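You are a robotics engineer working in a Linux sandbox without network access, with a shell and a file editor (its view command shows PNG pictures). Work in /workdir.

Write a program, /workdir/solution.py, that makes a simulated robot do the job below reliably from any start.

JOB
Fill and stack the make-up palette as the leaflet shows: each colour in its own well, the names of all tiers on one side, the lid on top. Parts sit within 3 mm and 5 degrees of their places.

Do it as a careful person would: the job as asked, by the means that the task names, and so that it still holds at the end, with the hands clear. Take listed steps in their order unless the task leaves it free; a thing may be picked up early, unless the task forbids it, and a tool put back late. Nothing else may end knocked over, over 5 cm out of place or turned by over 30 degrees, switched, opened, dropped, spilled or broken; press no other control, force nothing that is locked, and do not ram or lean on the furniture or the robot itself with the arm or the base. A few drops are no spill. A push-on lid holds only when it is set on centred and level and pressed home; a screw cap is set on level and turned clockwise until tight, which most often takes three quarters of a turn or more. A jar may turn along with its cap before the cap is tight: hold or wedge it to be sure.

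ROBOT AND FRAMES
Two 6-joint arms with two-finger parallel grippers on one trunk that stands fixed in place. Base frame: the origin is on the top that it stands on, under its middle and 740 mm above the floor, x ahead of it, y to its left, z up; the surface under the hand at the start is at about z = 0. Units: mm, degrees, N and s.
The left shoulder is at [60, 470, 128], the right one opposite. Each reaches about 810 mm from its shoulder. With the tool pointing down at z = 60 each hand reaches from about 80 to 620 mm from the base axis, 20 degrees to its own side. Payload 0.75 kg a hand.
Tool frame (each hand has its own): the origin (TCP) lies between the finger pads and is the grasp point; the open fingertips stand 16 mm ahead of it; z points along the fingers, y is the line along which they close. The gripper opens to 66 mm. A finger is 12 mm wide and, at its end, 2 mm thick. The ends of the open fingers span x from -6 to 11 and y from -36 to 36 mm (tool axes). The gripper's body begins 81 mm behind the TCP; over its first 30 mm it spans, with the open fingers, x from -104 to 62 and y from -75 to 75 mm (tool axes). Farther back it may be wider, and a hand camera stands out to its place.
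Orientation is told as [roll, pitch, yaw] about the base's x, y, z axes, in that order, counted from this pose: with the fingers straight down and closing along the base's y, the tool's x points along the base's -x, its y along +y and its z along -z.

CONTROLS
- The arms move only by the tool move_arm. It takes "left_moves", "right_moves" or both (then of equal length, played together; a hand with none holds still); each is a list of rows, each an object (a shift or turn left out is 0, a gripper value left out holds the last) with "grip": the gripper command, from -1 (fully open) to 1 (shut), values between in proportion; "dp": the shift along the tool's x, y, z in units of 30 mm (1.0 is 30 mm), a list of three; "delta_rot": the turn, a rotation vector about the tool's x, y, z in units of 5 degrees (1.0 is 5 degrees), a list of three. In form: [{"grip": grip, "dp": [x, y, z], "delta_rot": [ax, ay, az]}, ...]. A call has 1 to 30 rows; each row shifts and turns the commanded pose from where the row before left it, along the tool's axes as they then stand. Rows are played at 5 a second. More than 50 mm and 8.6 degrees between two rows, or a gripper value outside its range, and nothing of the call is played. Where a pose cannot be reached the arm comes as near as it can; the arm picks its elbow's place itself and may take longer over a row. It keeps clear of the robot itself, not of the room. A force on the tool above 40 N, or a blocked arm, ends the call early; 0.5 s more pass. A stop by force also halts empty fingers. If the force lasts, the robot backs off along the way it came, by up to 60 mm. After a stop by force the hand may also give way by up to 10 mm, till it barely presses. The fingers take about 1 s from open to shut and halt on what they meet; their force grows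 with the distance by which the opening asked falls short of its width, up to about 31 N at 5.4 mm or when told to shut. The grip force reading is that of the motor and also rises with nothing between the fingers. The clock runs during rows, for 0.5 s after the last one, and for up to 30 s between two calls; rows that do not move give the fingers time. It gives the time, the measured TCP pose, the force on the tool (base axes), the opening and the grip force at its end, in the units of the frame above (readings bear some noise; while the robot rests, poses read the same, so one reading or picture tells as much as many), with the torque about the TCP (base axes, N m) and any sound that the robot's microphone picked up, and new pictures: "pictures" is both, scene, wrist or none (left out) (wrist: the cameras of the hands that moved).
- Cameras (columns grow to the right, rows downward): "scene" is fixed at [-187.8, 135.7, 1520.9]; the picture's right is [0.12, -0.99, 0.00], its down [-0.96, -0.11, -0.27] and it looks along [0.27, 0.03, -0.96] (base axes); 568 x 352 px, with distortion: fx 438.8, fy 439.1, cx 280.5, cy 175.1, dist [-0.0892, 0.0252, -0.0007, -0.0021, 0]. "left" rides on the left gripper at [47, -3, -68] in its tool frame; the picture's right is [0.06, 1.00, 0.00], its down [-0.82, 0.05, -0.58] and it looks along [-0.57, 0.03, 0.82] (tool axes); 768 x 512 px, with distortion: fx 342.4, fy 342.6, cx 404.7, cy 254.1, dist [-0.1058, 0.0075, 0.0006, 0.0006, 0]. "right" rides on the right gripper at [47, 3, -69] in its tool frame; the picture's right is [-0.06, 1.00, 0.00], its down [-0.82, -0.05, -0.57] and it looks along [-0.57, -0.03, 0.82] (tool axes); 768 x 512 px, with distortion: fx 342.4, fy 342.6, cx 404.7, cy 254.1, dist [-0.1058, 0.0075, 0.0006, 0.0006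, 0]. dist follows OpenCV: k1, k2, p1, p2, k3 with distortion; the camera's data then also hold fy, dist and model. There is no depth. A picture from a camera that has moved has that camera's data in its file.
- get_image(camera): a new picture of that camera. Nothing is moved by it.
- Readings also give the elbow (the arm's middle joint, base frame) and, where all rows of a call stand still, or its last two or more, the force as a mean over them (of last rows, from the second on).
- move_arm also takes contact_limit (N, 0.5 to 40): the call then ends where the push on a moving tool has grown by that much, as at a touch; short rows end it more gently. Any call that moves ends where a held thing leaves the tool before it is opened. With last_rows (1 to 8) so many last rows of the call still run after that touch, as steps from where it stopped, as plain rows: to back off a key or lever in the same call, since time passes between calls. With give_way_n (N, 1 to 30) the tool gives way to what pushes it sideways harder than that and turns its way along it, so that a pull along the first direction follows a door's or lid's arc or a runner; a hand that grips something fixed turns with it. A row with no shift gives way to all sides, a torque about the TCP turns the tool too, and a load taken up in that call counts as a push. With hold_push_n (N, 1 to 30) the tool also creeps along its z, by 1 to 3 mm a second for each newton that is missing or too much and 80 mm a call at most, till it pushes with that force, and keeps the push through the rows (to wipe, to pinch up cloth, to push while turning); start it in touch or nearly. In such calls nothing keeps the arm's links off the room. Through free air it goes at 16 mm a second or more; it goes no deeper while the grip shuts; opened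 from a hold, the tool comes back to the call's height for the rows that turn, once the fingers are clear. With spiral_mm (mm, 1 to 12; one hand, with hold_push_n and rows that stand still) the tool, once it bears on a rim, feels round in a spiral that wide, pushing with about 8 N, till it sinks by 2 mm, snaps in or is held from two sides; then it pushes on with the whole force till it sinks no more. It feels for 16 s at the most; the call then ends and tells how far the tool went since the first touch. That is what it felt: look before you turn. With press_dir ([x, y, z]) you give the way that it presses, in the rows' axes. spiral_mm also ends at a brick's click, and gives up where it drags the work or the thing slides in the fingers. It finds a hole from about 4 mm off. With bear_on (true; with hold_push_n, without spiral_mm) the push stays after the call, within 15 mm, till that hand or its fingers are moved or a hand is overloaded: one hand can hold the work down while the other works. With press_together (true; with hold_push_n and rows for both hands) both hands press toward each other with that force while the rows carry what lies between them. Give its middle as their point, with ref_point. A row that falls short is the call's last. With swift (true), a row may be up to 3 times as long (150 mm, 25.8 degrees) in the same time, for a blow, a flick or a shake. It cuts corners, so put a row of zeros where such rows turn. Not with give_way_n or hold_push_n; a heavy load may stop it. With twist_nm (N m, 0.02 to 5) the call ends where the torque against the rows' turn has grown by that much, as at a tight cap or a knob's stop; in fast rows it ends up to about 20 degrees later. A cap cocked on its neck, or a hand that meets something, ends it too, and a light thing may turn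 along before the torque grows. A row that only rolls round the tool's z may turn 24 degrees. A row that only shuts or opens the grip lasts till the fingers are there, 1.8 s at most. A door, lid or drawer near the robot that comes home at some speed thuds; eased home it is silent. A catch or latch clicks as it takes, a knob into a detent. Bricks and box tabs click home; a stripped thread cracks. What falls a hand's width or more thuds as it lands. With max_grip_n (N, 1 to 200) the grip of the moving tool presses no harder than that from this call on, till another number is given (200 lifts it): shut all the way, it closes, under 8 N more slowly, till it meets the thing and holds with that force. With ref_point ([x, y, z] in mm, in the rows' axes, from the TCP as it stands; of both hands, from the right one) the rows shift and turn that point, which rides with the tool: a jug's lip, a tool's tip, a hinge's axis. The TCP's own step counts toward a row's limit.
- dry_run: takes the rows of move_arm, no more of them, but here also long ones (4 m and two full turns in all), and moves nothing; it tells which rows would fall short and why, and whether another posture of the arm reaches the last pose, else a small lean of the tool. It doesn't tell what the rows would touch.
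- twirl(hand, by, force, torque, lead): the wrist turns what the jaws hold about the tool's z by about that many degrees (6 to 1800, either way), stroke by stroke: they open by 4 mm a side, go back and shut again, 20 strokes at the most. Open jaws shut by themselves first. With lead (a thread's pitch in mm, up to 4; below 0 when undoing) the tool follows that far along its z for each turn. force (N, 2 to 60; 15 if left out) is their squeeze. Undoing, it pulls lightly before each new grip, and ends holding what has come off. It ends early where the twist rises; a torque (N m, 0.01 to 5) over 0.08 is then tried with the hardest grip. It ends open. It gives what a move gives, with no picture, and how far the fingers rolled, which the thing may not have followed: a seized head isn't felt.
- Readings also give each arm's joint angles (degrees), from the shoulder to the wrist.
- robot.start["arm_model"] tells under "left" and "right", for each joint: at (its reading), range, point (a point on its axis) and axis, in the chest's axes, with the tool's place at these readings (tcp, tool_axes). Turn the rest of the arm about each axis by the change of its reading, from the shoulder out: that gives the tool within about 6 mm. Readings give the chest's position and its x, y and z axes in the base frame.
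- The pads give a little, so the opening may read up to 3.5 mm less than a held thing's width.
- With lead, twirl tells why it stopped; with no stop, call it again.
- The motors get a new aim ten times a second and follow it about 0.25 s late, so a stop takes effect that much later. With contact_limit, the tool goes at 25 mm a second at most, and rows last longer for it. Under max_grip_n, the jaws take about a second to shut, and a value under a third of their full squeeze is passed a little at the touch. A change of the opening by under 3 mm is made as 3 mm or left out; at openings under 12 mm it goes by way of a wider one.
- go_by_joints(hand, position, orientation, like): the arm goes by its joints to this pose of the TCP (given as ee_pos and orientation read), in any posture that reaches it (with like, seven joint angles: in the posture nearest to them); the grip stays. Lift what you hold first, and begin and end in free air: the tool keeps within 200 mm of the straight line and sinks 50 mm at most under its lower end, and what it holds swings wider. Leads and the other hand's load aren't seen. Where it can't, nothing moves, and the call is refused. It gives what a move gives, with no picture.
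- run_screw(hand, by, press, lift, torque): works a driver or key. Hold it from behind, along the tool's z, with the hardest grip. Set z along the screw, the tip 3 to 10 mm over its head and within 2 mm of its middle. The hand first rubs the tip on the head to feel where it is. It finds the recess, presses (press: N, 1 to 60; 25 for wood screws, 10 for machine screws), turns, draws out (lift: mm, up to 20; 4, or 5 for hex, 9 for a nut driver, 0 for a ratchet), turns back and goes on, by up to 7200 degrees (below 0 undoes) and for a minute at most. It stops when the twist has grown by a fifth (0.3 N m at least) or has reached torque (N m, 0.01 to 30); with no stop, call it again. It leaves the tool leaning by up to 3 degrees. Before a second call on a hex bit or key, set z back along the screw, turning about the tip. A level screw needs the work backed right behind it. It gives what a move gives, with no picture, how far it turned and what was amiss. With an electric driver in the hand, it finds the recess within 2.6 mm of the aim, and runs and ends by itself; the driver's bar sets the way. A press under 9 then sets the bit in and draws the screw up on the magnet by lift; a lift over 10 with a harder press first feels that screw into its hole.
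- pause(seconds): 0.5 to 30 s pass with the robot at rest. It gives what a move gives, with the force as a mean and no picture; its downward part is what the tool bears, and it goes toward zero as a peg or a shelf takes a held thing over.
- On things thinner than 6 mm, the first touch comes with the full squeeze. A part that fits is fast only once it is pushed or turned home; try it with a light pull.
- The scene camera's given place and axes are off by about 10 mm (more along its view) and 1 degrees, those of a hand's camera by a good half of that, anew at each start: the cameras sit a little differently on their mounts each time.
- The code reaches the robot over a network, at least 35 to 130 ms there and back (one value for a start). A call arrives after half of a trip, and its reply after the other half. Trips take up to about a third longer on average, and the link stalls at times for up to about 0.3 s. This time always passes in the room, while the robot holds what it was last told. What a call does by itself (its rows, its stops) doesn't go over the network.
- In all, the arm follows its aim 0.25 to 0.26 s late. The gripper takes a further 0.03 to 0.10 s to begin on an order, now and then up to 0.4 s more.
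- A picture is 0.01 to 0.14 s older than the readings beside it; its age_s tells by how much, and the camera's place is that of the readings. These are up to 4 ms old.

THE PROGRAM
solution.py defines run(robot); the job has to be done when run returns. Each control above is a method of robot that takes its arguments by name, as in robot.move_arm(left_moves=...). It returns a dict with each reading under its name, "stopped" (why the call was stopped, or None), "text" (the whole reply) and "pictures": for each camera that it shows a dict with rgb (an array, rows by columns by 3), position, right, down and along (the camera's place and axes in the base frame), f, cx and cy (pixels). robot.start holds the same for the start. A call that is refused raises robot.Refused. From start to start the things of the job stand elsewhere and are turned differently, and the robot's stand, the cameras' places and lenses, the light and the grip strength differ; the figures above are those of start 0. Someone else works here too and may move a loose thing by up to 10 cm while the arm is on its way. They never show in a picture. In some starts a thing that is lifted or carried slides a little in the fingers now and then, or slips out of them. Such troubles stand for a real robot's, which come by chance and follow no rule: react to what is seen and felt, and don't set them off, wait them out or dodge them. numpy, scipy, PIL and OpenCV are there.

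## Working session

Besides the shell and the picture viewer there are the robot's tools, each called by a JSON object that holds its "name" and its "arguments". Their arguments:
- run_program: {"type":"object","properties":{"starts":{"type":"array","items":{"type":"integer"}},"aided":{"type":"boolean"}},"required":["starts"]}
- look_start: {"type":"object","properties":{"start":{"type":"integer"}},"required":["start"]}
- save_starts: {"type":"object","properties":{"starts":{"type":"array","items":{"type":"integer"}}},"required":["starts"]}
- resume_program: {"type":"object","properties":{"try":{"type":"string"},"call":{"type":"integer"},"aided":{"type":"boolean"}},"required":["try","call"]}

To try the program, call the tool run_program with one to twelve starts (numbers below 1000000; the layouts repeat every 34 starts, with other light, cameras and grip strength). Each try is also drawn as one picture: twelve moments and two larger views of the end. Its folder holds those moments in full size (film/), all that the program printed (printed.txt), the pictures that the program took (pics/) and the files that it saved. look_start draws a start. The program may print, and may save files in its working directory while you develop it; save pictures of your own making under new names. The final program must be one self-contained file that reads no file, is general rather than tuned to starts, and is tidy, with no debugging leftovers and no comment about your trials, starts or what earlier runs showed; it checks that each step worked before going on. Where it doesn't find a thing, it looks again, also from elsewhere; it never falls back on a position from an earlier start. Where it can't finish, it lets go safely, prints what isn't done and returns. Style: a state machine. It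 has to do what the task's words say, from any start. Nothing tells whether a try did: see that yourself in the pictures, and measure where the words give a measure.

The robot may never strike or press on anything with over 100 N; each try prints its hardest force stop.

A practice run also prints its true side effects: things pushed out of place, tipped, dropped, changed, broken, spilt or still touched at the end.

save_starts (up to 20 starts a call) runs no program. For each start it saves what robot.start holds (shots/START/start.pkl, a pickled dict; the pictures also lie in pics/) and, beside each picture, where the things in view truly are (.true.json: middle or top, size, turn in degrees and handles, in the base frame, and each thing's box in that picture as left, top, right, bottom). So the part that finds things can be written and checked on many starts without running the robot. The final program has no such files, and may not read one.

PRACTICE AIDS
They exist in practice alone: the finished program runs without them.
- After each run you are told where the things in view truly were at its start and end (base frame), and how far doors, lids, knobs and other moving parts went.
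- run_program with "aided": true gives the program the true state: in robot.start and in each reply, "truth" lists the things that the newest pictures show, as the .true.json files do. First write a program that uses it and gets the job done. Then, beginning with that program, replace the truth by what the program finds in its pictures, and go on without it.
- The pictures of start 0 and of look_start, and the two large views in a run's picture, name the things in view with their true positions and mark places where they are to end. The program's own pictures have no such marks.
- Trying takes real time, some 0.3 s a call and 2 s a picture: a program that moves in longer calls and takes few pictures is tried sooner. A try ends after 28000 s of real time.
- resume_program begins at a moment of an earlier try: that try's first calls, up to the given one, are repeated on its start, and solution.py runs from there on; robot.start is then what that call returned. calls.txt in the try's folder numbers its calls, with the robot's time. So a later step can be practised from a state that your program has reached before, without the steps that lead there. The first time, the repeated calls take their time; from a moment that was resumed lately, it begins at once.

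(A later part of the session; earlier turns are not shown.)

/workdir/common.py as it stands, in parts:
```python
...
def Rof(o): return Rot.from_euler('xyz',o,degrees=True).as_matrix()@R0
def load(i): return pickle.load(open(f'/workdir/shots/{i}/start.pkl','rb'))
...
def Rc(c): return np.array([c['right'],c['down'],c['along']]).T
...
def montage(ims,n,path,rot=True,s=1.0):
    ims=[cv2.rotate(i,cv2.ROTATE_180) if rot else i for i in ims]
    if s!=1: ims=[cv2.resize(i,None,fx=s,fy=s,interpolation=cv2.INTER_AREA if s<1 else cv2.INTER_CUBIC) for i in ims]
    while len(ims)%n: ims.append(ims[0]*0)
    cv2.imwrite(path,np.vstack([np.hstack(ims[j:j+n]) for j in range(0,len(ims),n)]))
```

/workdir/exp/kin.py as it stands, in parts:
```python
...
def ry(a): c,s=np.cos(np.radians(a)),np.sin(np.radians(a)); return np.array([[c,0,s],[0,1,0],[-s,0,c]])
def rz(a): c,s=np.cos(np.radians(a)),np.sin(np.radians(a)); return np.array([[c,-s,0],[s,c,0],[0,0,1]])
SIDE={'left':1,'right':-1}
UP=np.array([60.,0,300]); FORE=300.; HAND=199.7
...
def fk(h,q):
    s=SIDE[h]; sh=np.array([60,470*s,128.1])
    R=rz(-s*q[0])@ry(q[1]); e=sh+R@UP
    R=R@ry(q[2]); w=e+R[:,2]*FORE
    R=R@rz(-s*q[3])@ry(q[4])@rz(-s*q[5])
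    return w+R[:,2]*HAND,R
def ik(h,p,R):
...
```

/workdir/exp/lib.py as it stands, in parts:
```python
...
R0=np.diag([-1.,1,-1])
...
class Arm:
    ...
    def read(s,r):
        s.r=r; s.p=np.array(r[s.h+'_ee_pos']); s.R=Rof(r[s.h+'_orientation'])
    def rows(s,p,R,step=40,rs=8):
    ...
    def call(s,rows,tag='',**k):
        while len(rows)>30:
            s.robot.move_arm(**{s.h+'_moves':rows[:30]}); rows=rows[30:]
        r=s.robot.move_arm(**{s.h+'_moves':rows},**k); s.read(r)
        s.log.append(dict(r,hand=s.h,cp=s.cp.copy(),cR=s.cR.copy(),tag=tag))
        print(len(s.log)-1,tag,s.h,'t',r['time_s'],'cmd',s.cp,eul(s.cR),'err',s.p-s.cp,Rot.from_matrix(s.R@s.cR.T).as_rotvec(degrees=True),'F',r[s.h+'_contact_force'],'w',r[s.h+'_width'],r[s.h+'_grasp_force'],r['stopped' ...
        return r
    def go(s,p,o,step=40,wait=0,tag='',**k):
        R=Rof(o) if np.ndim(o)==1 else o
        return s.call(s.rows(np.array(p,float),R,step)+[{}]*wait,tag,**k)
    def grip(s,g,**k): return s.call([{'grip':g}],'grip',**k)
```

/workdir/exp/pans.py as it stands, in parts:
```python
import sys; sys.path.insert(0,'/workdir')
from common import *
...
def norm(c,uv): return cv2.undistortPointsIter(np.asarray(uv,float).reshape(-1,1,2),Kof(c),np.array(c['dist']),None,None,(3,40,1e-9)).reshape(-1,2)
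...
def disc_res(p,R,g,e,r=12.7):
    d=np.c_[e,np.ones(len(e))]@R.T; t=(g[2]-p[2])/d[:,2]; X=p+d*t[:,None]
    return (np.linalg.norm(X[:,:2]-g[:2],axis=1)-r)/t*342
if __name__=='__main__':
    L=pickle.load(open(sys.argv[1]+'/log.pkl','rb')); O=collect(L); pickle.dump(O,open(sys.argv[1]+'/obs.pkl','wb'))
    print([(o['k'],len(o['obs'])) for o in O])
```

```bash
cd /workdir; (python3 exp/pans.py runs/006_start1 >/dev/null & python3 exp/pans.py runs/006_start4 >/dev/null; wait)
cat > exp/calib.py <<'EOF'
import sys; sys.path.insert(0,'/workdir')
from common import *
from exp.kin import *
from exp.pans import disc_res
from scipy.optimize import least_squares
def torques(h,q):
    # rough gravity moments about shoulder, elbow, roll, pitch, spin
    s=SIDE[h]; R1=rz(-s*q[0])@ry(q[1]); e=R1@UP; R2=R1@ry(q[2]); w=e+R2[:,2]*FORE; R3=R2@rz(-s*q[3]); R=R3@ry(q[4])@rz(-s*q[5])
    G=np.array([0,0,-1.]); ch=w+R[:,2]*70; cf=(e+w)/2; cu=e/2
    mh,mf,mu=0.9,0.8,0.8
    t1=R1[:,1]@np.cross(mh*ch+mf*cf+mu*cu,G); t2=R1[:,1]@np.cross(mh*(ch-e)+mf*(cf-e),G)
    t3=-s*R2[:,2]@np.cross(mh*(ch-w),G); t4=R3[:,1]@np.cross(mh*(ch-w),G)
    return np.array([0,t1/600,t2/400,t3/60,t4/60,R[2,1]])
def fit(O,h,use,verbose=True):
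    O=[o for o in O if o['h']==h and o['obs']]
    for o in O:
        o['qi']=ik(h,o['p'],o['R']); o['e']=ik(h,o['cp'],o['cR'])-o['qi']; o['e']=(o['e']+180)%360-180; o['t']=torques(h,o['qi'])
    Rm=Rot.from_matrix([o['R'].T@o['camR'] for o in O]).mean().as_matrix(); pm=np.mean([o['R'].T@(o['camp']-o['p']) for o in O],0)
    names=sorted({n for o in O for n in o['obs']})
    sig=np.r_[[6]*3,[1]*3,[3]*6,[3*use[0]+1e-4]*6,[1*use[1]+1e-4]*6,[1*use[2]+1e-4]*6,0.5,[0.3]*(2*len(names))]
    def pose(o,x):
        q=o['qi']+x[6:12]+x[12:18]*o['t']+x[18:24]*o['e']+x[24:30]*np.tanh((o['e']+[0,.5,.3,0,0,0])*8); p,R=fk(h,q)
        return p+R@(pm+x[:3]),R@Rot.from_rotvec(x[3:6],degrees=True).as_matrix()@Rm
    def res(x,split=False):
        r=[]
        for o in O:
            p,R=pose(o,x)
            for n,(g,e) in o['obs'].items():
                j=31+2*names.index(n); r.append(disc_res(p,R,g+np.r_[x[j:j+2],0],e[::4],12.7+x[30])*0.5)
        return r if split else np.r_[np.concatenate(r),x/sig]
    s=least_squares(res,np.zeros(len(sig)),loss='soft_l1',f_scale=1.0,x_scale=sig,max_nfev=30); x=s.x
    r=np.array([np.sqrt(np.mean(a**2))*2 for a in res(x,True)])
    print(h,use,len(O),'rms px pct',np.percentile(r,[25,50,90,100]).round(2),'r',round(12.7+x[30],2))
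    if verbose: print('  cam',x[:6].round(2),'off',x[6:12].round(2),'\n  grav',x[12:18].round(2),'err',x[18:24].round(2),'sgn',x[24:30].round(2))
    return x,O,pose
if __name__=='__main__':
  for run in sys.argv[1:]:
    O=pickle.load(open(run+'/obs.pkl','rb'))
    for h in ('left','right'):
        for use in [(0,0,0),(1,0,0),(1,1,1)]: fit(O,h,use,use[0])
EOF
python3 exp/calib.py runs/006_start1 > v/o1 & python3 exp/calib.py runs/006_start4 > v/o2; wait; cat v/o1 v/o2
```

```text
left (0, 0, 0) 45 rms px pct [0.52 0.67 1.31 3.21] r 12.06
left (1, 0, 0) 45 rms px pct [0.51 0.67 1.17 3.23] r 12.06
  cam [  0.01   3.22 -10.49   0.01  -0.02  -0.03] off [ 0.62  0.23 -0.51 -1.43 -0.39 -0.35] 
  grav [ 0.   -0.09  0.3  -0.06 -0.06 -0.27] err [-0. -0. -0. -0.  0.  0.] sgn [ 0. -0.  0. -0.  0.  0.]
left (1, 1, 1) 45 rms px pct [0.52 0.66 1.16 3.24] r 12.06
  cam [ -0.03   3.15 -10.35   0.    -0.02  -0.03] off [ 0.62  0.23 -0.64 -1.27 -0.37 -0.31] 
  grav [-0.   -0.09  0.42 -0.06 -0.03 -0.39] err [-0.1   0.01 -0.    0.    0.05  0.05] sgn [ 0.03 -0.02  0.   -0.15 -0.01  0.01]
right (0, 0, 0) 45 rms px pct [0.5  0.72 1.33 3.54] r 12.3
right (1, 0, 0) 45 rms px pct [0.51 0.71 1.26 3.46] r 12.29
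  cam [-5.18  5.33 -1.51  0.15  0.34 -0.06] off [ 0.75 -0.46  0.81 -0.81 -2.64  0.35] 
  grav [ 0.    0.33 -0.16  0.15 -0.03 -0.05] err [-0.  0. -0.  0.  0.  0.] sgn [-0.  0.  0.  0. -0.  0.]
right (1, 1, 1) 45 rms px pct [0.52 0.68 1.3  3.39] r 12.29
  cam [-5.19  5.3  -1.25  0.14  0.37 -0.06] off [ 0.77 -0.49  0.75 -1.22 -2.6   0.37] 
  grav [ 0.    0.3  -0.09  0.32  0.03  0.05] err [ 0.1  -0.04 -0.03  0.1   0.08  0.13] sgn [-0.04  0.04  0.02  0.32 -0.03 -0.04]
left (0, 0, 0) 46 rms px pct [0.65 0.93 1.73 4.37] r 12.3
left (1, 0, 0) 46 rms px pct [0.69 0.92 1.59 4.28] r 12.3
  cam [ 1.65  2.6  -6.81 -0.05 -0.45 -0.19] off [ 0.56  0.67  0.09 -1.72 -0.32  1.3 ] 
  grav [ 0.   -0.11 -0.2  -0.41 -0.32  0.38] err [-0. -0.  0. -0. -0. -0.] sgn [-0. -0.  0. -0. -0. -0.]
left (1, 1, 1) 46 rms px pct [0.65 0.9  1.57 4.28] r 12.29
  cam [ 1.62  2.58 -6.69 -0.05 -0.44 -0.19] off [ 0.58  0.7  -0.03 -1.69 -0.33  1.3 ] 
  grav [-0.   -0.19 -0.09 -0.44 -0.36  0.37] err [ 0.04 -0.07 -0.07 -0.01 -0.03 -0.16] sgn [-0.02  0.07  0.03 -0.05 -0.01  0.04]
right (0, 0, 0) 45 rms px pct [0.66 0.86 1.81 3.06] r 12.39
right (1, 0, 0) 45 rms px pct [0.64 0.85 1.75 3.13] r 12.39
  cam [-3.96 -5.63  1.24 -0.08  0.41 -0.19] off [ 1.5   0.62 -0.49 -3.7  -0.68 -4.4 ] 
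  grav [ 0.   -0.1   0.23 -0.09 -0.17 -0.01] err [ 0.  0.  0. -0.  0. -0.] sgn [ 0. -0.  0. -0.  0. -0.]
right (1, 1, 1) 45 rms px pct [0.64 0.83 1.74 3.1 ] r 12.39
  cam [-3.99 -5.65  1.37 -0.08  0.42 -0.19] off [ 1.5   0.56 -0.46 -3.47 -0.66 -4.4 ] 
  grav [-0.   -0.07  0.21 -0.06 -0.12  0.  ] err [-0.18  0.01  0.02  0.    0.03  0.03] sgn [ 0.05 -0.    0.01 -0.22  0.02 -0.04]
```

```bash
cd /workdir; cat exp/lib.py exp/kin.py > solution.py; cat >> solution.py <<'EOF'
def run(robot):
    import sys; sys.stdout=open('out.txt','w')
    log=[dict(robot.start,tag='start')]
    A={h:Arm(robot,h,log) for h in ('left','right')}
    A['right'].go([330,-450,200],[0,0,0])
    a=A['left']
    a.go([250,40,70],[0,0,0],wait=2)
    q0=ik('left',a.cp,a.cR)
    def jc(q,tag,wait=0,**k):
        p,R=fk('left',q); return a.call(a.rows(p,R)+[{}]*wait,tag,**k)
    for i in range(4): a.call([{}],'rest')
    st=np.array([.06,.2,.15,.15,.12,.15])
    for j in range(6):
        for k in list(range(0,10))+list(range(10,-10,-1))+list(range(-10,1)):
            q=q0.copy(); q[j]+=k*st[j]; jc(q,f'j{j}')
    for i in range(3): a.read(robot.pause(seconds=3)); log.append(dict(a.r,hand='left',cp=a.cp,cR=a.cR,tag='pause'))
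    for p in ([250,40,75],[250,40,70],[300,100,90],[250,40,70]):
        r=robot.go_by_joints(hand='left',position=p,orientation=[0,0,0]); a.read(r); a.cp=np.array(p,float); a.cR=R0.copy()
        log.append(dict(r,hand='left',cp=a.cp,cR=a.cR,tag='gbj')); print('gbj',p,r['time_s'],r['left_ee_pos'],r['left_orientation'])
        a.call([{}],'aftergbj')
    a.go([250,40,100],[0,0,0]); a.go([250,40,70],[0,0,0])
    a.grip(1)
    for z in range(40,-15,-4): a.go([250,40,z],[0,0,0],tag='down',wait=2)
    a.go([250,40,70],[0,0,0])
    r=a.go([250,40,-10],[0,0,0],tag='contact',contact_limit=4); print(r['text'])
    a.call([{}],'rest'); a.go([250,40,50],[0,0,0],tag='up'); a.go([250,40,20],[0,0,0],tag='dn')
    pickle.dump(log,open('log.pkl','wb'))
EOF
```

```text
(no output)
```

{"name": "run_program", "arguments": {"starts": [1]}}

```text
start 1: the program ran to its end; ended at 243 s after 285 calls; force stops 1, the hardest at 49 N; side effects: none; picture: runs/007_start1/film.png
truly, at the start (base frame, mm): palette base middle [296.0, 161.0, 11.0], turned -83.0 degrees; pink blush pan middle [417.0, 119.0, 5.0], turned 175.0 degrees; beige blush pan middle [402.0, 188.0, 5.0], turned 179.0 degrees; orange blush pan middle [451.0, 439.0, 5.0], turned 85.0 degrees; pink palette tier middle [208.0, 392.0, 11.0], turned -91.0 degrees; cream eyeshadow pan middle [389.0, -51.0, 6.0], turned -141.0 degrees; yellow eyeshadow pan middle [333.0, -10.0, 6.0], turned -15.0 degrees; orange eyeshadow pan middle [210.0, 226.0, 6.0], turned -129.0 degrees; red eyeshadow pan middle [139.0, 187.0, 6.0], turned 32.0 degrees; brown eyeshadow pan middle [414.0, 359.0, 6.0], turned 112.0 degrees; teal palette tier middle [323.0, 382.0, 11.0], turned -79.0 degrees; silver eyeshadow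 pan middle [604.0, -143.0, 6.0], turned 176.0 degrees; green eyeshadow pan middle [270.0, -23.0, 6.0], turned 60.0 degrees; blue eyeshadow pan middle [271.0, -219.0, 6.0], turned -34.0 degrees; purple eyeshadow pan middle [138.0, 319.0, 6.0], turned 14.0 degrees; black eyeshadow pan middle [355.0, -140.0, 6.0], turned -48.0 degrees
truly, at the end (base frame, mm): palette base middle [296.0, 161.0, 11.0], turned -83.0 degrees; pink blush pan middle [417.0, 119.0, 5.0], turned 175.0 degrees; beige blush pan middle [402.0, 188.0, 5.0], turned 179.0 degrees; orange blush pan middle [451.0, 439.0, 5.0], turned 85.0 degrees; pink palette tier middle [208.0, 392.0, 11.0], turned -91.0 degrees; cream eyeshadow pan middle [389.0, -51.0, 6.0], turned -141.0 degrees; yellow eyeshadow pan middle [333.0, -10.0, 6.0], turned -15.0 degrees; orange eyeshadow pan middle [210.0, 226.0, 6.0], turned -129.0 degrees; red eyeshadow pan middle [139.0, 187.0, 6.0], turned 32.0 degrees; brown eyeshadow pan middle [414.0, 359.0, 6.0], turned 112.0 degrees; teal palette tier middle [323.0, 382.0, 11.0], turned -79.0 degrees; silver eyeshadow pan middle [604.0, -143.0, 6.0], turned 176.0 degrees; green eyeshadow pan middle [270.0, -23.0, 6.0], turned 60.0 degrees; blue eyeshadow pan middle [271.0, -219.0, 6.0], turned -34.0 degrees; purple eyeshadow pan middle [138.0, 319.0, 6.0], turned 14.0 degrees; black eyeshadow pan middle [355.0, -140.0, 6.0], turned -48.0 degrees
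```

```bash
cd /workdir; grep -E "gbj|rest|down|contact|up |dn " runs/007_start1/out.txt | cut -c1-200 | sed 's/left t//; s/\[ *-\?0\. *-\?0\. *-\?0\.\]//'; python3 -c "
import matplotlib; print(matplotlib.__version__)"; cat > exp/plt.py <<'EOF'
import numpy as np, cv2
def plot(series,w=500,h=330,title=''):
    im=np.full((h,w,3),255,np.uint8); X=np.concatenate([s[0] for s in series]); Y=np.concatenate([s[1] for s in series])
    x0,x1,y0,y1=X.min(),X.max()+1e-9,Y.min(),Y.max()+1e-9
    for s,col in zip(series,[(200,0,0),(0,0,220),(0,150,0),(150,0,150),(0,150,150),(0,0,0)]*3):
        P=np.c_[40+(np.array(s[0])-x0)/(x1-x0)*(w-50),h-25-(np.array(s[1])-y0)/(y1-y0)*(h-45)].astype(int)
        if len(s)<3: cv2.polylines(im,[P],False,col,1)
        for p in P: cv2.circle(im,tuple(map(int,p)),2,col,-1)
    for t,p in ((f'{title}',(60,14)),(f'{y1:.2f}',(0,24)),(f'{y0:.2f}',(0,h-25)),(f'{x0:.2f}',(40,h-5)),(f'{x1:.2f}',(w-50,h-5))): cv2.putText(im,t,p,0,0.42,(0,0,0))
    return im
EOF
python3 -c "
from common import *
from exp.kin import *
from exp.plt import *
L=pickle.load(open('runs/007_start1/log.pkl','rb'))
q0=ik('left',L[2]['cp'],L[2]['cR']); print(q0); ims=[]
for j in range(6):
    S=[l for l in L if l['tag']==f'j{j}']
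    c=np.array([ik('left',l['cp'],l['cR']) for l in S])-q0; q=np.array([ik('left',np.array(l['left_ee_pos']),Rof(l['left_orientation'])) for l in S])-q0
    qr=np.array([np.delete(l['left_joint angles'],2) for l in S])-q0
    ims.append(plot([(c[:,j],q[:,j]),(c[:,j],qr[:,j])],title=f'j{j}')); print(q.std(0),qr.std(0))
montage(ims,3,'v/a.png',rot=False)
"
```

```text
3 rest  5.0 cmd [250.  40.  70.]  err [ 1.8  8.1 -3.3] [ 1.  -0.1  0.1] F [-2.2, 6.5, 0.0] w 66.0 0.1 None
4 rest  5.7 cmd [250.  40.  70.]  err [ 1.8  7.9 -3.2] [ 1.  -0.1  0. ] F [-2.0, 6.4, 0.3] w 66.0 0.0 None
5 rest  6.5 cmd [250.  40.  70.]  err [ 1.8  7.6 -2.8] [ 1.  -0.1  0. ] F [-2.2, 5.4, 0.4] w 66.0 0.0 None
6 rest  7.3 cmd [250.  40.  70.]  err [ 1.8  7.4 -2.8] [ 0.9 -0.1  0. ] F [-2.1, 5.4, 0.4] w 66.0 0.1 None
gbj [250, 40, 75] 212.8 [249.8, 42.2, 64.0] [1.0, 0.2, -0.1]
257 aftergbj  213.6 cmd [250.  40.  75.]  err [ -0.2   2.3 -10.9] [ 1.   0.2 -0.1] F [0.1, 0.0, -0.5] w 66.0 0.1 None
gbj [250, 40, 70] 214.4 [250.5, 41.5, 63.8] [0.8, 0.1, 0.0]
259 aftergbj  215.2 cmd [250.  40.  70.]  err [ 0.4  1.6 -6.7] [ 0.8  0.1 -0. ] F [1.2, -3.6, 1.9] w 66.0 0.0 None
gbj [300, 100, 90] 216.2 [298.8, 99.9, 72.8] [1.8, 1.0, -0.1]
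261 aftergbj  216.9 cmd [300. 100.  90.]  err [ -1.2   0.7 -17.4] [ 1.8   1.1  -0.12] F [4.2, -7.6, 0.0] w 66.0 0.1 None
gbj [250, 40, 70] 217.9 [249.4, 46.2, 63.8] [1.0, 0.4, -0.1]
263 aftergbj  218.7 cmd [250.  40.  70.]  err [-1.   5.2 -6.3] [ 0.9  0.4 -0.1] F [-3.4, 7.4, 0.1] w 66.0 0.1 None
267 down  223.0 cmd [250.  40.  40.]  err [ 2.1 -1.6 -2.5] [ 0.3  0.1 -0.1] F [1.1, -1.8, 2.7] w 0.0 18.9 None
268 down  224.2 cmd [250.  40.  36.]  err [ 1.7 -0.5 -2.5] [ 0.2  0.1 -0.1] F [0.4, -1.2, 3.4] w 0.0 18.8 None
269 down  225.4 cmd [250.  40.  32.]  err [ 1.6  0.  -1.9] [ 0.2  0.1 -0.1] F [0.8, -1.5, 2.9] w 0.0 18.7 None
270 down  226.6 cmd [250.  40.  28.]  err [ 1.5  0.  -2.1] [ 0.3  0.1 -0.1] F [1.3, -1.3, 3.1] w 0.0 19.1 None
271 down  227.8 cmd [250.  40.  24.]  err [ 1.   0.9 -2.9] [ 0.3  0.1 -0.1] F [0.4, -0.9, 1.4] w 0.0 19.2 None
272 down  229.0 cmd [250.  40.  20.]  err [ 1.   0.8 -2.6] [ 0.3  0.1 -0.1] F [0.0, -0.3, 3.3] w 0.0 19.2 None
273 down  230.1 cmd [250.  40.  16.]  err [1.1 0.6 0.3] [ 0.2  0.1 -0.1] F [0.2, 0.0, 13.0] w 0.0 19.0 None
274 down  231.3 cmd [250.  40.  12.]  err [1.1 0.7 4.2] [ 0.   0.  -0.1] F [0.0, 0.8, 18.0] w 0.0 19.2 None
275 down  232.5 cmd [250.  40.   8.]  err [1.1 0.7 8.2] [ 0.   0.  -0.1] F [-1.9, 6.6, 23.1] w 0.0 18.6 None
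276 down  233.7 cmd [250.  40.   4.]  err [ 1.1  0.7 12.2] [ 0.   0.  -0.2] F [-4.8, 10.5, 26.9] w 0.0 18.5 None
277 down  234.9 cmd [250.  40.   0.]  err [ 1.1  0.8 16.2] [-0.2 -0.1 -0.2] F [-5.1, 12.0, 32.3] w 0.0 19.3 None
278 down  236.1 cmd [250.  40.  -4.]  err [ 1.1  0.9 20.2] [-0.5 -0.2 -0.2] F [-4.7, 13.4, 38.1] w 0.0 18.8 None
279 down  236.9 cmd [250.  40.  -8.]  err [ 1.  -0.8 24.4] [-1.  -0.4 -0.3] F [0.9, -1.8, 0.1] w 0.0 0.1 stopped in row 2 (left hand): the force on the tool passed its limit at 49 N (t
280 down  238.1 cmd [250.  40. -12.]  err [ 1.  -0.8 28.3] [-1.1 -0.4 -0.3] F [1.4, -3.1, 6.8] w 0.0 0.4 None
282 contact  240.4 cmd [250.  40. -10.]  err [ 1.3  1.3 89.6] [ 0.1  0.1 -0.2] F [1.8, -5.9, 1.0] w 0.0 0.1 stopped in row 1 (left hand): the force on the tool changed by as much as wa
left_contact_force: [1.8, -5.9, 1.0]
right_contact_force: [0.3, -0.2, 0.5]
283 rest  241.2 cmd [250.  40. -10.]  err [ 2.   0.2 88.7] [-0.2 -0.1 -0.2] F [3.2, -5.8, 1.8] w 0.0 0.0 None
284 up  242.2 cmd [250.  40.  50.]  err [ 1.9  1.5 75.4] [ 0.9  0.5 -0.2] F [0.0, 0.1, -3.5] w 0.0 0.0 None
285 dn  243.0 cmd [250.  40.  20.]  err [ 3.2  0.6 88.3] [-0.4 -0.1 -0.2] F [1.2, -5.2, 1.1] w 0.0 0.1 None
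[66.161 26.453 83.072 -0.    70.476 66.161]
[0.389 0.179 0.294 0.024 0.052 0.113] [0.377 0.169 0.299 0.    0.073 0.105]
[0.028 0.59  0.156 0.03  0.115 0.031] [0.015 0.602 0.131 0.    0.122 0.   ]
[0.022 0.087 0.759 0.035 0.219 0.034] [0.035 0.094 0.759 0.    0.227 0.   ]
[0.068 0.056 0.082 0.846 0.124 0.139] [0.073 0.049 0.077 0.847 0.125 0.136]
[0.022 0.029 0.058 0.083 0.683 0.049] [0.    0.049 0.07  0.077 0.667 0.022]
[0.03  0.029 0.091 0.016 0.111 0.852] [0.022 0.043 0.088 0.    0.106 0.842]Traceback (most recent call last):
  File "<string>", line 2, in <module>
    import matplotlib; print(matplotlib.__version__)
    ^^^^^^^^^^^^^^^^^
ModuleNotFoundError: No module named 'matplotlib'
```

View /workdir/v/a.png

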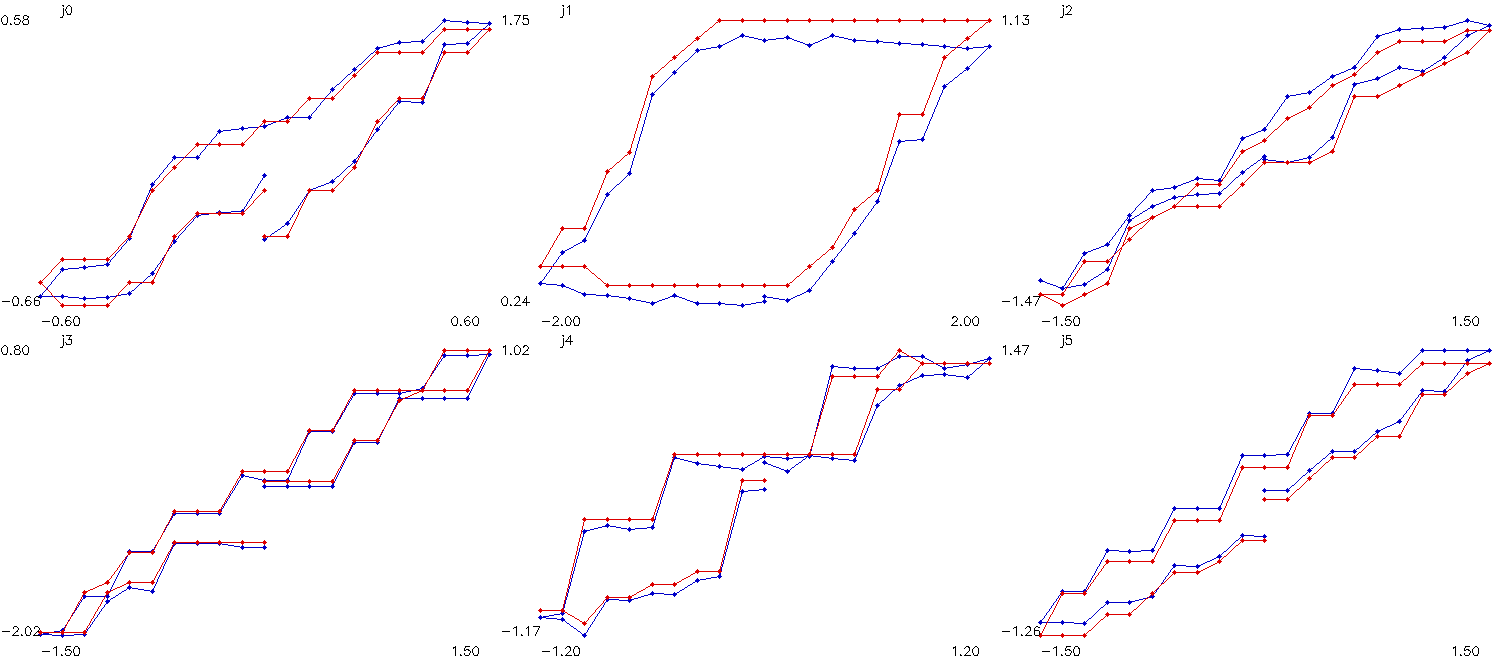

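```bash
cd /workdir; python3 -c "
from common import *
from exp.kin import *
from exp.plt import *
L=pickle.load(open('runs/007_start1/log.pkl','rb'))
S=L[2:256]; t=np.array([l['time_s'] for l in S])
c=np.array([ik('left',l['cp'],l['cR']) for l in S]); qr=np.array([np.delete(l['left_joint angles'],2) for l in S])-c[0]; c=c-c[0]
montage([plot([(t,c[:,j]),(t,qr[:,j])],title=f'j{j}',w=750,h=250) for j in range(6)],2,'v/a.png',rot=False)
"
```

```text
(no output)
```

View /workdir/v/a.png

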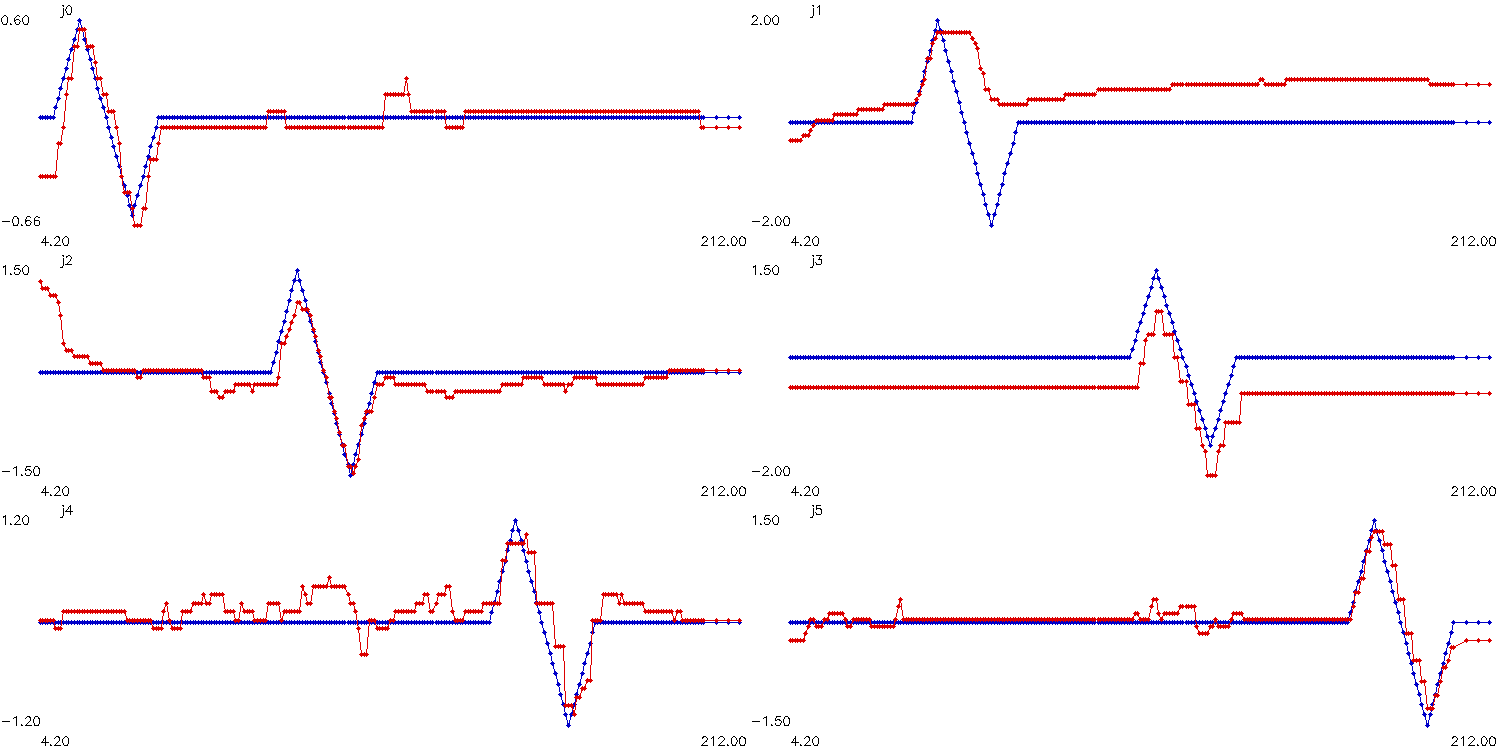

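```bash
cd /workdir; cat exp/lib.py exp/kin.py > solution.py; cat >> solution.py <<'EOF'
def run(robot):
    import sys; sys.stdout=open('out.txt','w')
    log=[dict(robot.start,tag='start')]
    A={h:Arm(robot,h,log) for h in ('left','right')}
    A['right'].go([330,-450,200],[0,0,0]); A['left'].go([330,450,200],[0,0,0])
    rng=np.random.default_rng(0); res=[]
    for h in A:
      a=A[h]; s=SIDE[h]
      def jc(q,tag,wait=0,**k):
        p,R=fk(h,q); return a.call(a.rows(p,R,step=10)+[{}]*wait,tag,**k)
      def jac(q):
        return np.array([(fk(h,q+0.01*e)[0]-fk(h,q)[0])/0.01 for e in np.eye(6)]).T
      for trial in range(32):
        g=np.array([rng.uniform(200,320),s*rng.uniform(-20,100),rng.uniform(70,110)]); R=rz(rng.uniform(-100,100)*0.6-s*40)@R0
        mode=trial%4
        a.go(g+[30,s*120,60],R); a.go(g+[0,0,45],R)
        a.go(g+[0,0,20],R,step=10)
        e=g+[0,0,8]-a.p; a.go(a.cp+e,R,step=6)
        hist=[]; last=np.zeros(6)
        for it in range(8):
            q=ik(h,a.p,a.R); c=ik(h,a.cp,a.cR); J=jac(q)
            if mode<2:
                e=(g-a.p)[:2]
            else:
                e=g-a.p; e=(e-J[:,1]*e[2]/J[2,1])[:2]
            hist.append(np.r_[e,a.p[2]-g[2]])
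            if np.linalg.norm(e)<0.5: break
            if mode==0: a.go(a.cp+np.r_[e,0]*0.8,R)
            else:
                d=np.linalg.solve(J[:,:3],g-a.p) if mode>=2 else np.linalg.solve(J[:,:3],np.r_[e,0])
                if mode==1: d[2]=np.linalg.solve(J[:2,[0,2]],e)[1]
                dq=np.zeros(6); dq[0]=d[0]; dq[2]=d[2]
                if mode==3:
                    for j,b in ((0,0.1),(2,0.12)):
                        if abs(dq[j])<0.04: dq[j]=0
                        elif np.sign(dq[j])*(c[j]-q[j])<b*0.5: dq[j]+=np.sign(dq[j])*b
                jc(c+dq*0.9,'it')
        q=ik(h,a.p,a.R); c=ik(h,a.cp,a.cR); J=jac(q); dz=g[2]-a.p[2]
        if mode<2: a.go(a.cp+[0,0,dz],a.cR,step=5)
        else:
            c[1]+=dz/J[2,1]; jc(c,'desc')
        res.append(dict(h=h,mode=mode,hist=hist,end=a.p-g,rot=Rot.from_matrix(a.R@R.T).as_rotvec(degrees=True),rad=(g[:2]-[60,s*470])/np.linalg.norm(g[:2]-[60,s*470])))
      a.go([330,s*300,200],a.cR); a.go([330,s*450,200],[0,0,0])
    pickle.dump(log,open('log.pkl','wb')); pickle.dump(res,open('res.pkl','wb'))
EOF
cat > exp/settle_eval.py <<'EOF'
import sys; sys.path.insert(0,'/workdir')
from common import *
res=sum([pickle.load(open(r+'/res.pkl','rb')) for r in sys.argv[1:]],[])
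for m in sorted({r['mode'] for r in res}):
    S=[r for r in res if r['mode']==m]
    rt=lambda r,v: [v[:2]@r['rad'], v[0]*r['rad'][1]-v[1]*r['rad'][0], v[2]]
    E=np.array([rt(r,r['end']) for r in S]); H0=np.array([rt(r,r['hist'][0]) for r in S]); H1=np.array([rt(r,r['hist'][-1]) for r in S])
    print('mode',m,'its',[len(r['hist']) for r in S]); print('  first',H0.mean(0),H0.std(0),'last',H1.mean(0),H1.std(0)); print('  end',E.mean(0),E.std(0),abs(E-E.mean(0)).max(0),'rot',np.array([r['rot'] for r in S]).std(0))
EOF
```

```text
(no output)
```

{"name": "run_program", "arguments": {"starts": [1]}}

```text
start 1: the program ran to its end; ended at 640 s after 605 calls; force stops 0; side effects: none; picture: runs/008_start1/film.png
truly, at the start (base frame, mm): palette base middle [296.0, 161.0, 11.0], turned -83.0 degrees; pink blush pan middle [417.0, 119.0, 5.0], turned 175.0 degrees; beige blush pan middle [402.0, 188.0, 5.0], turned 179.0 degrees; orange blush pan middle [451.0, 439.0, 5.0], turned 85.0 degrees; pink palette tier middle [208.0, 392.0, 11.0], turned -91.0 degrees; cream eyeshadow pan middle [389.0, -51.0, 6.0], turned -141.0 degrees; yellow eyeshadow pan middle [333.0, -10.0, 6.0], turned -15.0 degrees; orange eyeshadow pan middle [210.0, 226.0, 6.0], turned -129.0 degrees; red eyeshadow pan middle [139.0, 187.0, 6.0], turned 32.0 degrees; brown eyeshadow pan middle [414.0, 359.0, 6.0], turned 112.0 degrees; teal palette tier middle [323.0, 382.0, 11.0], turned -79.0 degrees; silver eyeshadow pan middle [604.0, -143.0, 6.0], turned 176.0 degrees; green eyeshadow pan middle [270.0, -23.0, 6.0], turned 60.0 degrees; blue eyeshadow pan middle [271.0, -219.0, 6.0], turned -34.0 degrees; purple eyeshadow pan middle [138.0, 319.0, 6.0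], turned 14.0 degrees; black eyeshadow pan middle [355.0, -140.0, 6.0], turned -48.0 degrees
truly, at the end (base frame, mm): palette base middle [296.0, 161.0, 11.0], turned -83.0 degrees; pink blush pan middle [417.0, 119.0, 5.0], turned 175.0 degrees; beige blush pan middle [402.0, 188.0, 5.0], turned 179.0 degrees; orange blush pan middle [451.0, 439.0, 5.0], turned 85.0 degrees; pink palette tier middle [208.0, 392.0, 11.0], turned -91.0 degrees; cream eyeshadow pan middle [389.0, -51.0, 6.0], turned -141.0 degrees; yellow eyeshadow pan middle [333.0, -10.0, 6.0], turned -15.0 degrees; orange eyeshadow pan middle [210.0, 226.0, 6.0], turned -129.0 degrees; red eyeshadow pan middle [139.0, 187.0, 6.0], turned 32.0 degrees; brown eyeshadow pan middle [414.0, 359.0, 6.0], turned 112.0 degrees; teal palette tier middle [323.0, 382.0, 11.0], turned -79.0 degrees; silver eyeshadow pan middle [604.0, -143.0, 6.0], turned 176.0 degrees; green eyeshadow pan middle [270.0, -23.0, 6.0], turned 60.0 degrees; blue eyeshadow pan middle [271.0, -219.0, 6.0], turned -34.0 degrees; purple eyeshadow pan middle [138.0, 319.0, 6.0], turned 14.0 degrees; black eyeshadow pan middle [355.0, -140.0, 6.0], turned -48.0 degrees
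```

```bash
cd /workdir; python3 exp/settle_eval.py runs/008_start1
```

```text
mode 0 its [8, 2, 2, 7, 5, 6, 8, 2, 8, 8, 8, 6, 6, 5, 2, 2]
  first [-0.171  0.024  7.543] [0.924 0.952 1.42 ] last [0.035 0.137 4.756] [0.367 0.33  1.906]
  end [ 0.648 -0.021  1.924] [0.545 0.558 0.757] [1.366 1.284 1.361] rot [0.594 0.212 0.105]
mode 1 its [1, 1, 8, 5, 7, 3, 8, 8, 6, 2, 1, 8, 8, 8, 6, 1]
  first [ 0.223 -0.102  6.994] [1.004 0.904 2.569] last [-0.131  0.071  5.863] [0.405 0.249 2.091]
  end [0.683 0.036 1.7  ] [1.446 0.478 2.145] [2.473 1.124 3.469] rot [0.432 0.243 0.139]
mode 2 its [8, 1, 2, 4, 1, 6, 8, 8, 6, 8, 8, 2, 4, 8, 5, 8]
  first [ 0.108 -0.115  8.077] [0.551 0.919 1.035] last [0.029 0.026 6.29 ] [0.664 0.345 1.429]
  end [ 0.132 -0.215  1.733] [0.67  0.503 1.515] [1.886 1.148 3.329] rot [0.783 0.168 0.183]
mode 3 its [2, 4, 5, 1, 8, 2, 5, 5, 8, 6, 8, 2, 5, 5, 6, 3]
  first [0.512 0.02  7.822] [0.555 0.781 0.876] last [ 0.028 -0.02   5.972] [0.382 0.286 0.943]
  end [-0.021  0.088  2.034] [0.841 0.348 1.812] [2.46  0.803 4.164] rot [0.695 0.217 0.094]
```

```bash
cd /workdir; cat > exp/geom.py <<'EOF'
import sys; sys.path.insert(0,'/workdir')
from common import *
from exp.kin import *
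import exp.calib as cal
def views(runs):
    O=[];Ls=[]
    for r in runs:
        L=pickle.load(open(r+'/log.pkl','rb')); o=pickle.load(open(r+'/obs.pkl','rb'))
        for x in o: x['l']=L[x['k']]
        O+=o
    out=[]
    for h in ('left','right'):
        x,_,pose=cal.fit(O,h,(0,0,0),False)
        for o in O:
            if o['h']!=h: continue
            o['qi']=ik(h,o['p'],o['R']); o['e']=np.zeros(6); o['t']=np.zeros(6)
            p,R=pose(o,x); c=o['l']['pictures'][h]
            out.append(dict(c,position=p,right=R[:,0],down=R[:,1],along=R[:,2],hand=h,truth=o['l']['truth'],k=o['k'],tag=o['tag'],tool=fk(h,o['qi']+x[6:12]),width=o['l'][h+'_width']))
    return out
if __name__=='__main__':
    pickle.dump(views(sys.argv[2:]),open(sys.argv[1],'wb'))
EOF
(python3 exp/geom.py v/v0.pkl runs/004_start0 runs/005_start0 & python3 exp/geom.py v/v1.pkl runs/006_start1; python3 exp/geom.py v/v4.pkl runs/006_start4; wait)
cat > exp/sweep.py <<'EOF'
import sys; sys.path.insert(0,'/workdir')
from common import *
from exp.kin import *
from scipy.optimize import minimize
def fingermask(V,h):
    ims=np.array([v['rgb'].max(2) for v in V if v['hand']==h and v['width']>65]); m=(np.percentile(ims,80,axis=0)<105).astype(np.uint8)
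    return cv2.dilate(m,np.ones((13,13)))
def prep(v,mask):
    im=cv2.GaussianBlur(np.sqrt(v['rgb'].astype(np.float32)+8),(0,0),0.6)
    v['gx']=cv2.Sobel(im,-1,1,0,ksize=1); v['gy']=cv2.Sobel(im,-1,0,1,ksize=1); v['free']=(1-mask).astype(np.float32)
def pj(v,P):
    Q=(P-v['position'])@Rc(v); x=Q[:,:2]/np.maximum(Q[:,2:],1); r2=(x*x).sum(1,keepdims=True); k=v['dist']
    xy=x[:,:1]*x[:,1:]; x=x*(1+k[0]*r2+k[1]*r2*r2)+np.c_[2*k[2]*xy+k[3]*(r2+2*x[:,:1]**2),k[2]*(r2+2*x[:,1:]**2)+2*k[3]*xy]
    return x*[v['f'],v['fy']]+[v['cx'],v['cy']]
def score(v,P,T):
    a=pj(v,P); t=pj(v,P+T*0.1)-a; t/=np.linalg.norm(t,axis=1,keepdims=True)+1e-9; a=a.astype(np.float32).clip(-50,2000)
    S=lambda im: cv2.remap(im,a[None,:,0].copy(),a[None,:,1].copy(),cv2.INTER_CUBIC)[0]
    g=np.linalg.norm(S(v['gx'])*-t[:,1:]+S(v['gy'])*t[:,:1],axis=1); w=(S(v['free'])>0.9)*(np.linalg.norm(P-v['position'],axis=1)<170)
    return np.sqrt(g+0.05)*w,w
def rect(a,b,z,cx=0,which='xy',m=5):
    P=[];T=[]
    for s in (-1,1):
        if 'y' in which:
            x=np.linspace(-a+m,a-m,int(a/2)+2); P.append(np.c_[x+cx,x*0+s*b,x*0+z]); T.append(np.tile([s*-1.,0,0],(len(x),1)))
        if 'x' in which:
            y=np.linspace(-b+m,b-m,int(b/2)+2); P.append(np.c_[y*0+s*a+cx,y,y*0+z]); T.append(np.tile([0,s*1.,0],(len(y),1)))
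    return np.vstack(P),np.vstack(T)
def circ(r,z,cx):
    a=np.linspace(0,2*np.pi,32,endpoint=False); return np.c_[cx+r*np.cos(a),r*np.sin(a),a*0+z],np.c_[-np.sin(a),np.cos(a),a*0]
def cat(l): return np.vstack([x[0] for x in l]),np.vstack([x[1] for x in l])
def place(M,x):
    R=rz(x[3]); return M[0]@R.T+x[:3],M[1]@R.T
def items(name,shape):
    out=[]
    for f in ('v0','v1','v4'):
        V=pickle.load(open(f'v/{f}.pkl','rb')); masks={h:fingermask(V,h) for h in ('left','right')}
        for v in V:
            t=[t for t in v['truth'] if t['name']==name]
            if not t or v['width']<65: continue
            x=np.r_[t[0]['centre'][:2],0,t[0]['yaw']]; prep(v,masks[v['hand']]); s,w=score(v,*place(shape,x))
            if w.mean()<0.25: continue
            f=lambda d: -score(v,*place(shape,x+d))[0].sum()+(d**2).sum()*0.3
            o=minimize(f,np.zeros(4),method='Nelder-Mead',options=dict(initial_simplex=np.vstack([np.zeros(4),np.eye(4)*0.6]),xatol=0.03,fatol=0.05))
            out.append((v,x+o.x))
    return out
def sweep(I,fn,U,Z,title):
    M=np.zeros((len(Z),len(U)))
    for i,z in enumerate(Z):
        for j,u in enumerate(U):
            S=fn(u,z); n=d=0
            for v,x in I: s,w=score(v,*place(S,x)); n+=s.sum(); d+=w.sum()
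            M[i,j]=n/max(d,1)
    mx=cv2.dilate(M,np.ones((5,5))); pk=sorted([(round(M[i,j],2),round(U[j],2),round(Z[i],2)) for i,j in zip(*np.nonzero(M==mx))],reverse=True)[:6]
    print(title,[tuple(map(float,p)) for p in pk])
    im=cv2.applyColorMap(((M-M.min())/np.ptp(M)*255).astype(np.uint8)[::-1],cv2.COLORMAP_JET); im=cv2.resize(im,(300,400),interpolation=cv2.INTER_NEAREST)
    cv2.putText(im,f'{title} {U[0]}..{U[-1]:.0f} z{Z[0]}..{Z[-1]:.0f}',(2,12),0,0.42,(255,255,255)); return im
if __name__=='__main__':
    ims=[]; Z=np.arange(12,23.1,0.25)
    for name in sys.argv[1:]:
        base=name=='palette base'
        sh=[rect(100,27,18),rect(96,23,21)]+([rect(25,16,20,c) for c in (-60,0,60)] if base else [circ(14.5,20,c*36) for c in range(-2,3)])
        I=items(name,cat(sh)); print(name,len(I),np.array([x[2] for v,x in I]).mean(),np.array([x[2] for v,x in I]).std())
        ims.append(sweep(I,lambda u,z:rect(95,u,z,which='y'),np.arange(21,29,.25),Z,'side'))
        ims.append(sweep(I,lambda u,z:rect(u,22,z,which='x'),np.arange(94,102,.25),Z,'end'))
        if base:
            ims.append(sweep(I,lambda u,z:cat([rect(25,u,z,c,'y') for c in (-60,0,60)]),np.arange(13,20,.25),Z,'well y'))
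            ims.append(sweep(I,lambda u,z:rect(u,15,z,0,'x'),np.arange(22,38,.25),Z,'well x'))
            ims.append(sweep(I,lambda u,z:rect(u,15,z,0,'x'),np.arange(80,90,.25),Z,'well out'))
        else:
            ims.append(sweep(I,lambda u,z:circ(u,z,0),np.arange(12,18,.25),Z,'well r'))
            ims.append(sweep(I,lambda u,z:cat([circ(14.5,z,c*u) for c in (-2,-1,1,2)]),np.arange(33,39,.25),Z,'pitch'))
            ims.append(ims[-1]*0)
    montage(ims,5,f'v/sw_{sys.argv[1][:4]}.png',rot=False)
EOF
python3 exp/sweep.py "palette base" & python3 exp/sweep.py "pink palette tier" "teal palette tier" > v/o1; wait; cat v/o1; python3 -c "
import cv2,numpy as np
cv2.imwrite('v/a.png',np.vstack([cv2.imread('v/sw_pale.png'),cv2.imread('v/sw_pink.png')]))"
```

```text
left (0, 0, 0) 33 rms px pct [0.76 1.03 1.63 3.45] r 12.44
right (0, 0, 0) 6 rms px pct [0.6  0.79 1.66 2.64] r 12.41
left (0, 0, 0) 45 rms px pct [0.52 0.67 1.31 3.21] r 12.06
right (0, 0, 0) 45 rms px pct [0.5  0.72 1.33 3.54] r 12.3
left (0, 0, 0) 46 rms px pct [0.65 0.93 1.73 4.37] r 12.3
right (0, 0, 0) 45 rms px pct [0.66 0.86 1.81 3.06] r 12.39
palette base 16 -0.08880149879929443 1.0648280912293309
side [(1.19, 23.25, 21.0), (1.09, 26.75, 17.75), (1.07, 24.75, 12.0), (1.06, 27.5, 15.75), (1.05, 28.25, 21.75), (0.93, 21.25, 12.5)]
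end [(1.63, 97.5, 20.0), (1.62, 99.5, 18.0), (1.61, 96.25, 21.25), (1.36, 95.5, 22.75), (0.81, 95.0, 15.25), (0.8, 94.5, 14.0)]
well y [(0.88, 19.5, 12.0), (0.86, 16.5, 22.75), (0.83, 19.5, 18.0), (0.83, 19.25, 15.75), (0.83, 14.0, 17.25), (0.83, 13.25, 23.0)]
well x [(1.45, 35.0, 20.25), (1.38, 24.75, 20.25), (1.24, 36.0, 17.25), (1.24, 34.5, 22.0), (1.2, 35.5, 18.5), (1.2, 26.25, 12.75)]
well out [(1.66, 84.25, 21.0), (1.58, 85.0, 20.0), (1.4, 83.25, 19.25), (1.36, 84.75, 16.75), (1.27, 89.75, 13.0), (1.26, 87.0, 13.75)]
pink palette tier 7 0.5358245785439163 0.9236982736468363
side [(1.27, 27.0, 18.0), (1.06, 26.25, 19.75), (1.05, 27.5, 15.5), (0.99, 28.5, 22.0), (0.93, 28.25, 12.0), (0.9, 25.75, 15.5)]
end [(1.17, 96.0, 21.25), (1.09, 100.0, 17.25), (1.0, 101.75, 15.5), (0.79, 100.5, 12.0), (0.76, 96.75, 16.25), (0.58, 99.25, 22.0)]
well r [(0.96, 13.5, 18.5), (0.94, 12.0, 17.75), (0.93, 13.75, 15.25), (0.92, 14.0, 20.75), (0.56, 16.25, 23.0), (0.53, 17.25, 20.75)]
pitch [(0.96, 36.25, 19.5), (0.92, 37.25, 16.5)]
teal palette tier 7 0.3890535390650496 0.43943067001421365
side [(1.16, 27.0, 18.0), (1.05, 28.75, 20.5), (1.03, 28.25, 23.0), (1.02, 28.25, 12.0), (1.01, 27.5, 15.5), (1.01, 24.5, 14.75)]
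end [(1.0, 99.75, 22.0), (0.97, 95.75, 21.25), (0.86, 99.25, 16.75), (0.84, 101.75, 19.5), (0.84, 99.75, 16.0), (0.84, 95.75, 15.0)]
well r [(0.74, 12.5, 23.0), (0.74, 12.0, 21.5), (0.73, 12.0, 20.25), (0.72, 17.75, 16.75), (0.72, 17.25, 18.75), (0.72, 16.5, 17.25)]
pitch [(0.77, 36.25, 19.5), (0.74, 34.75, 19.75), (0.72, 38.5, 12.5), (0.72, 38.0, 23.0), (0.72, 34.0, 22.75), (0.67, 33.5, 15.5)]
```

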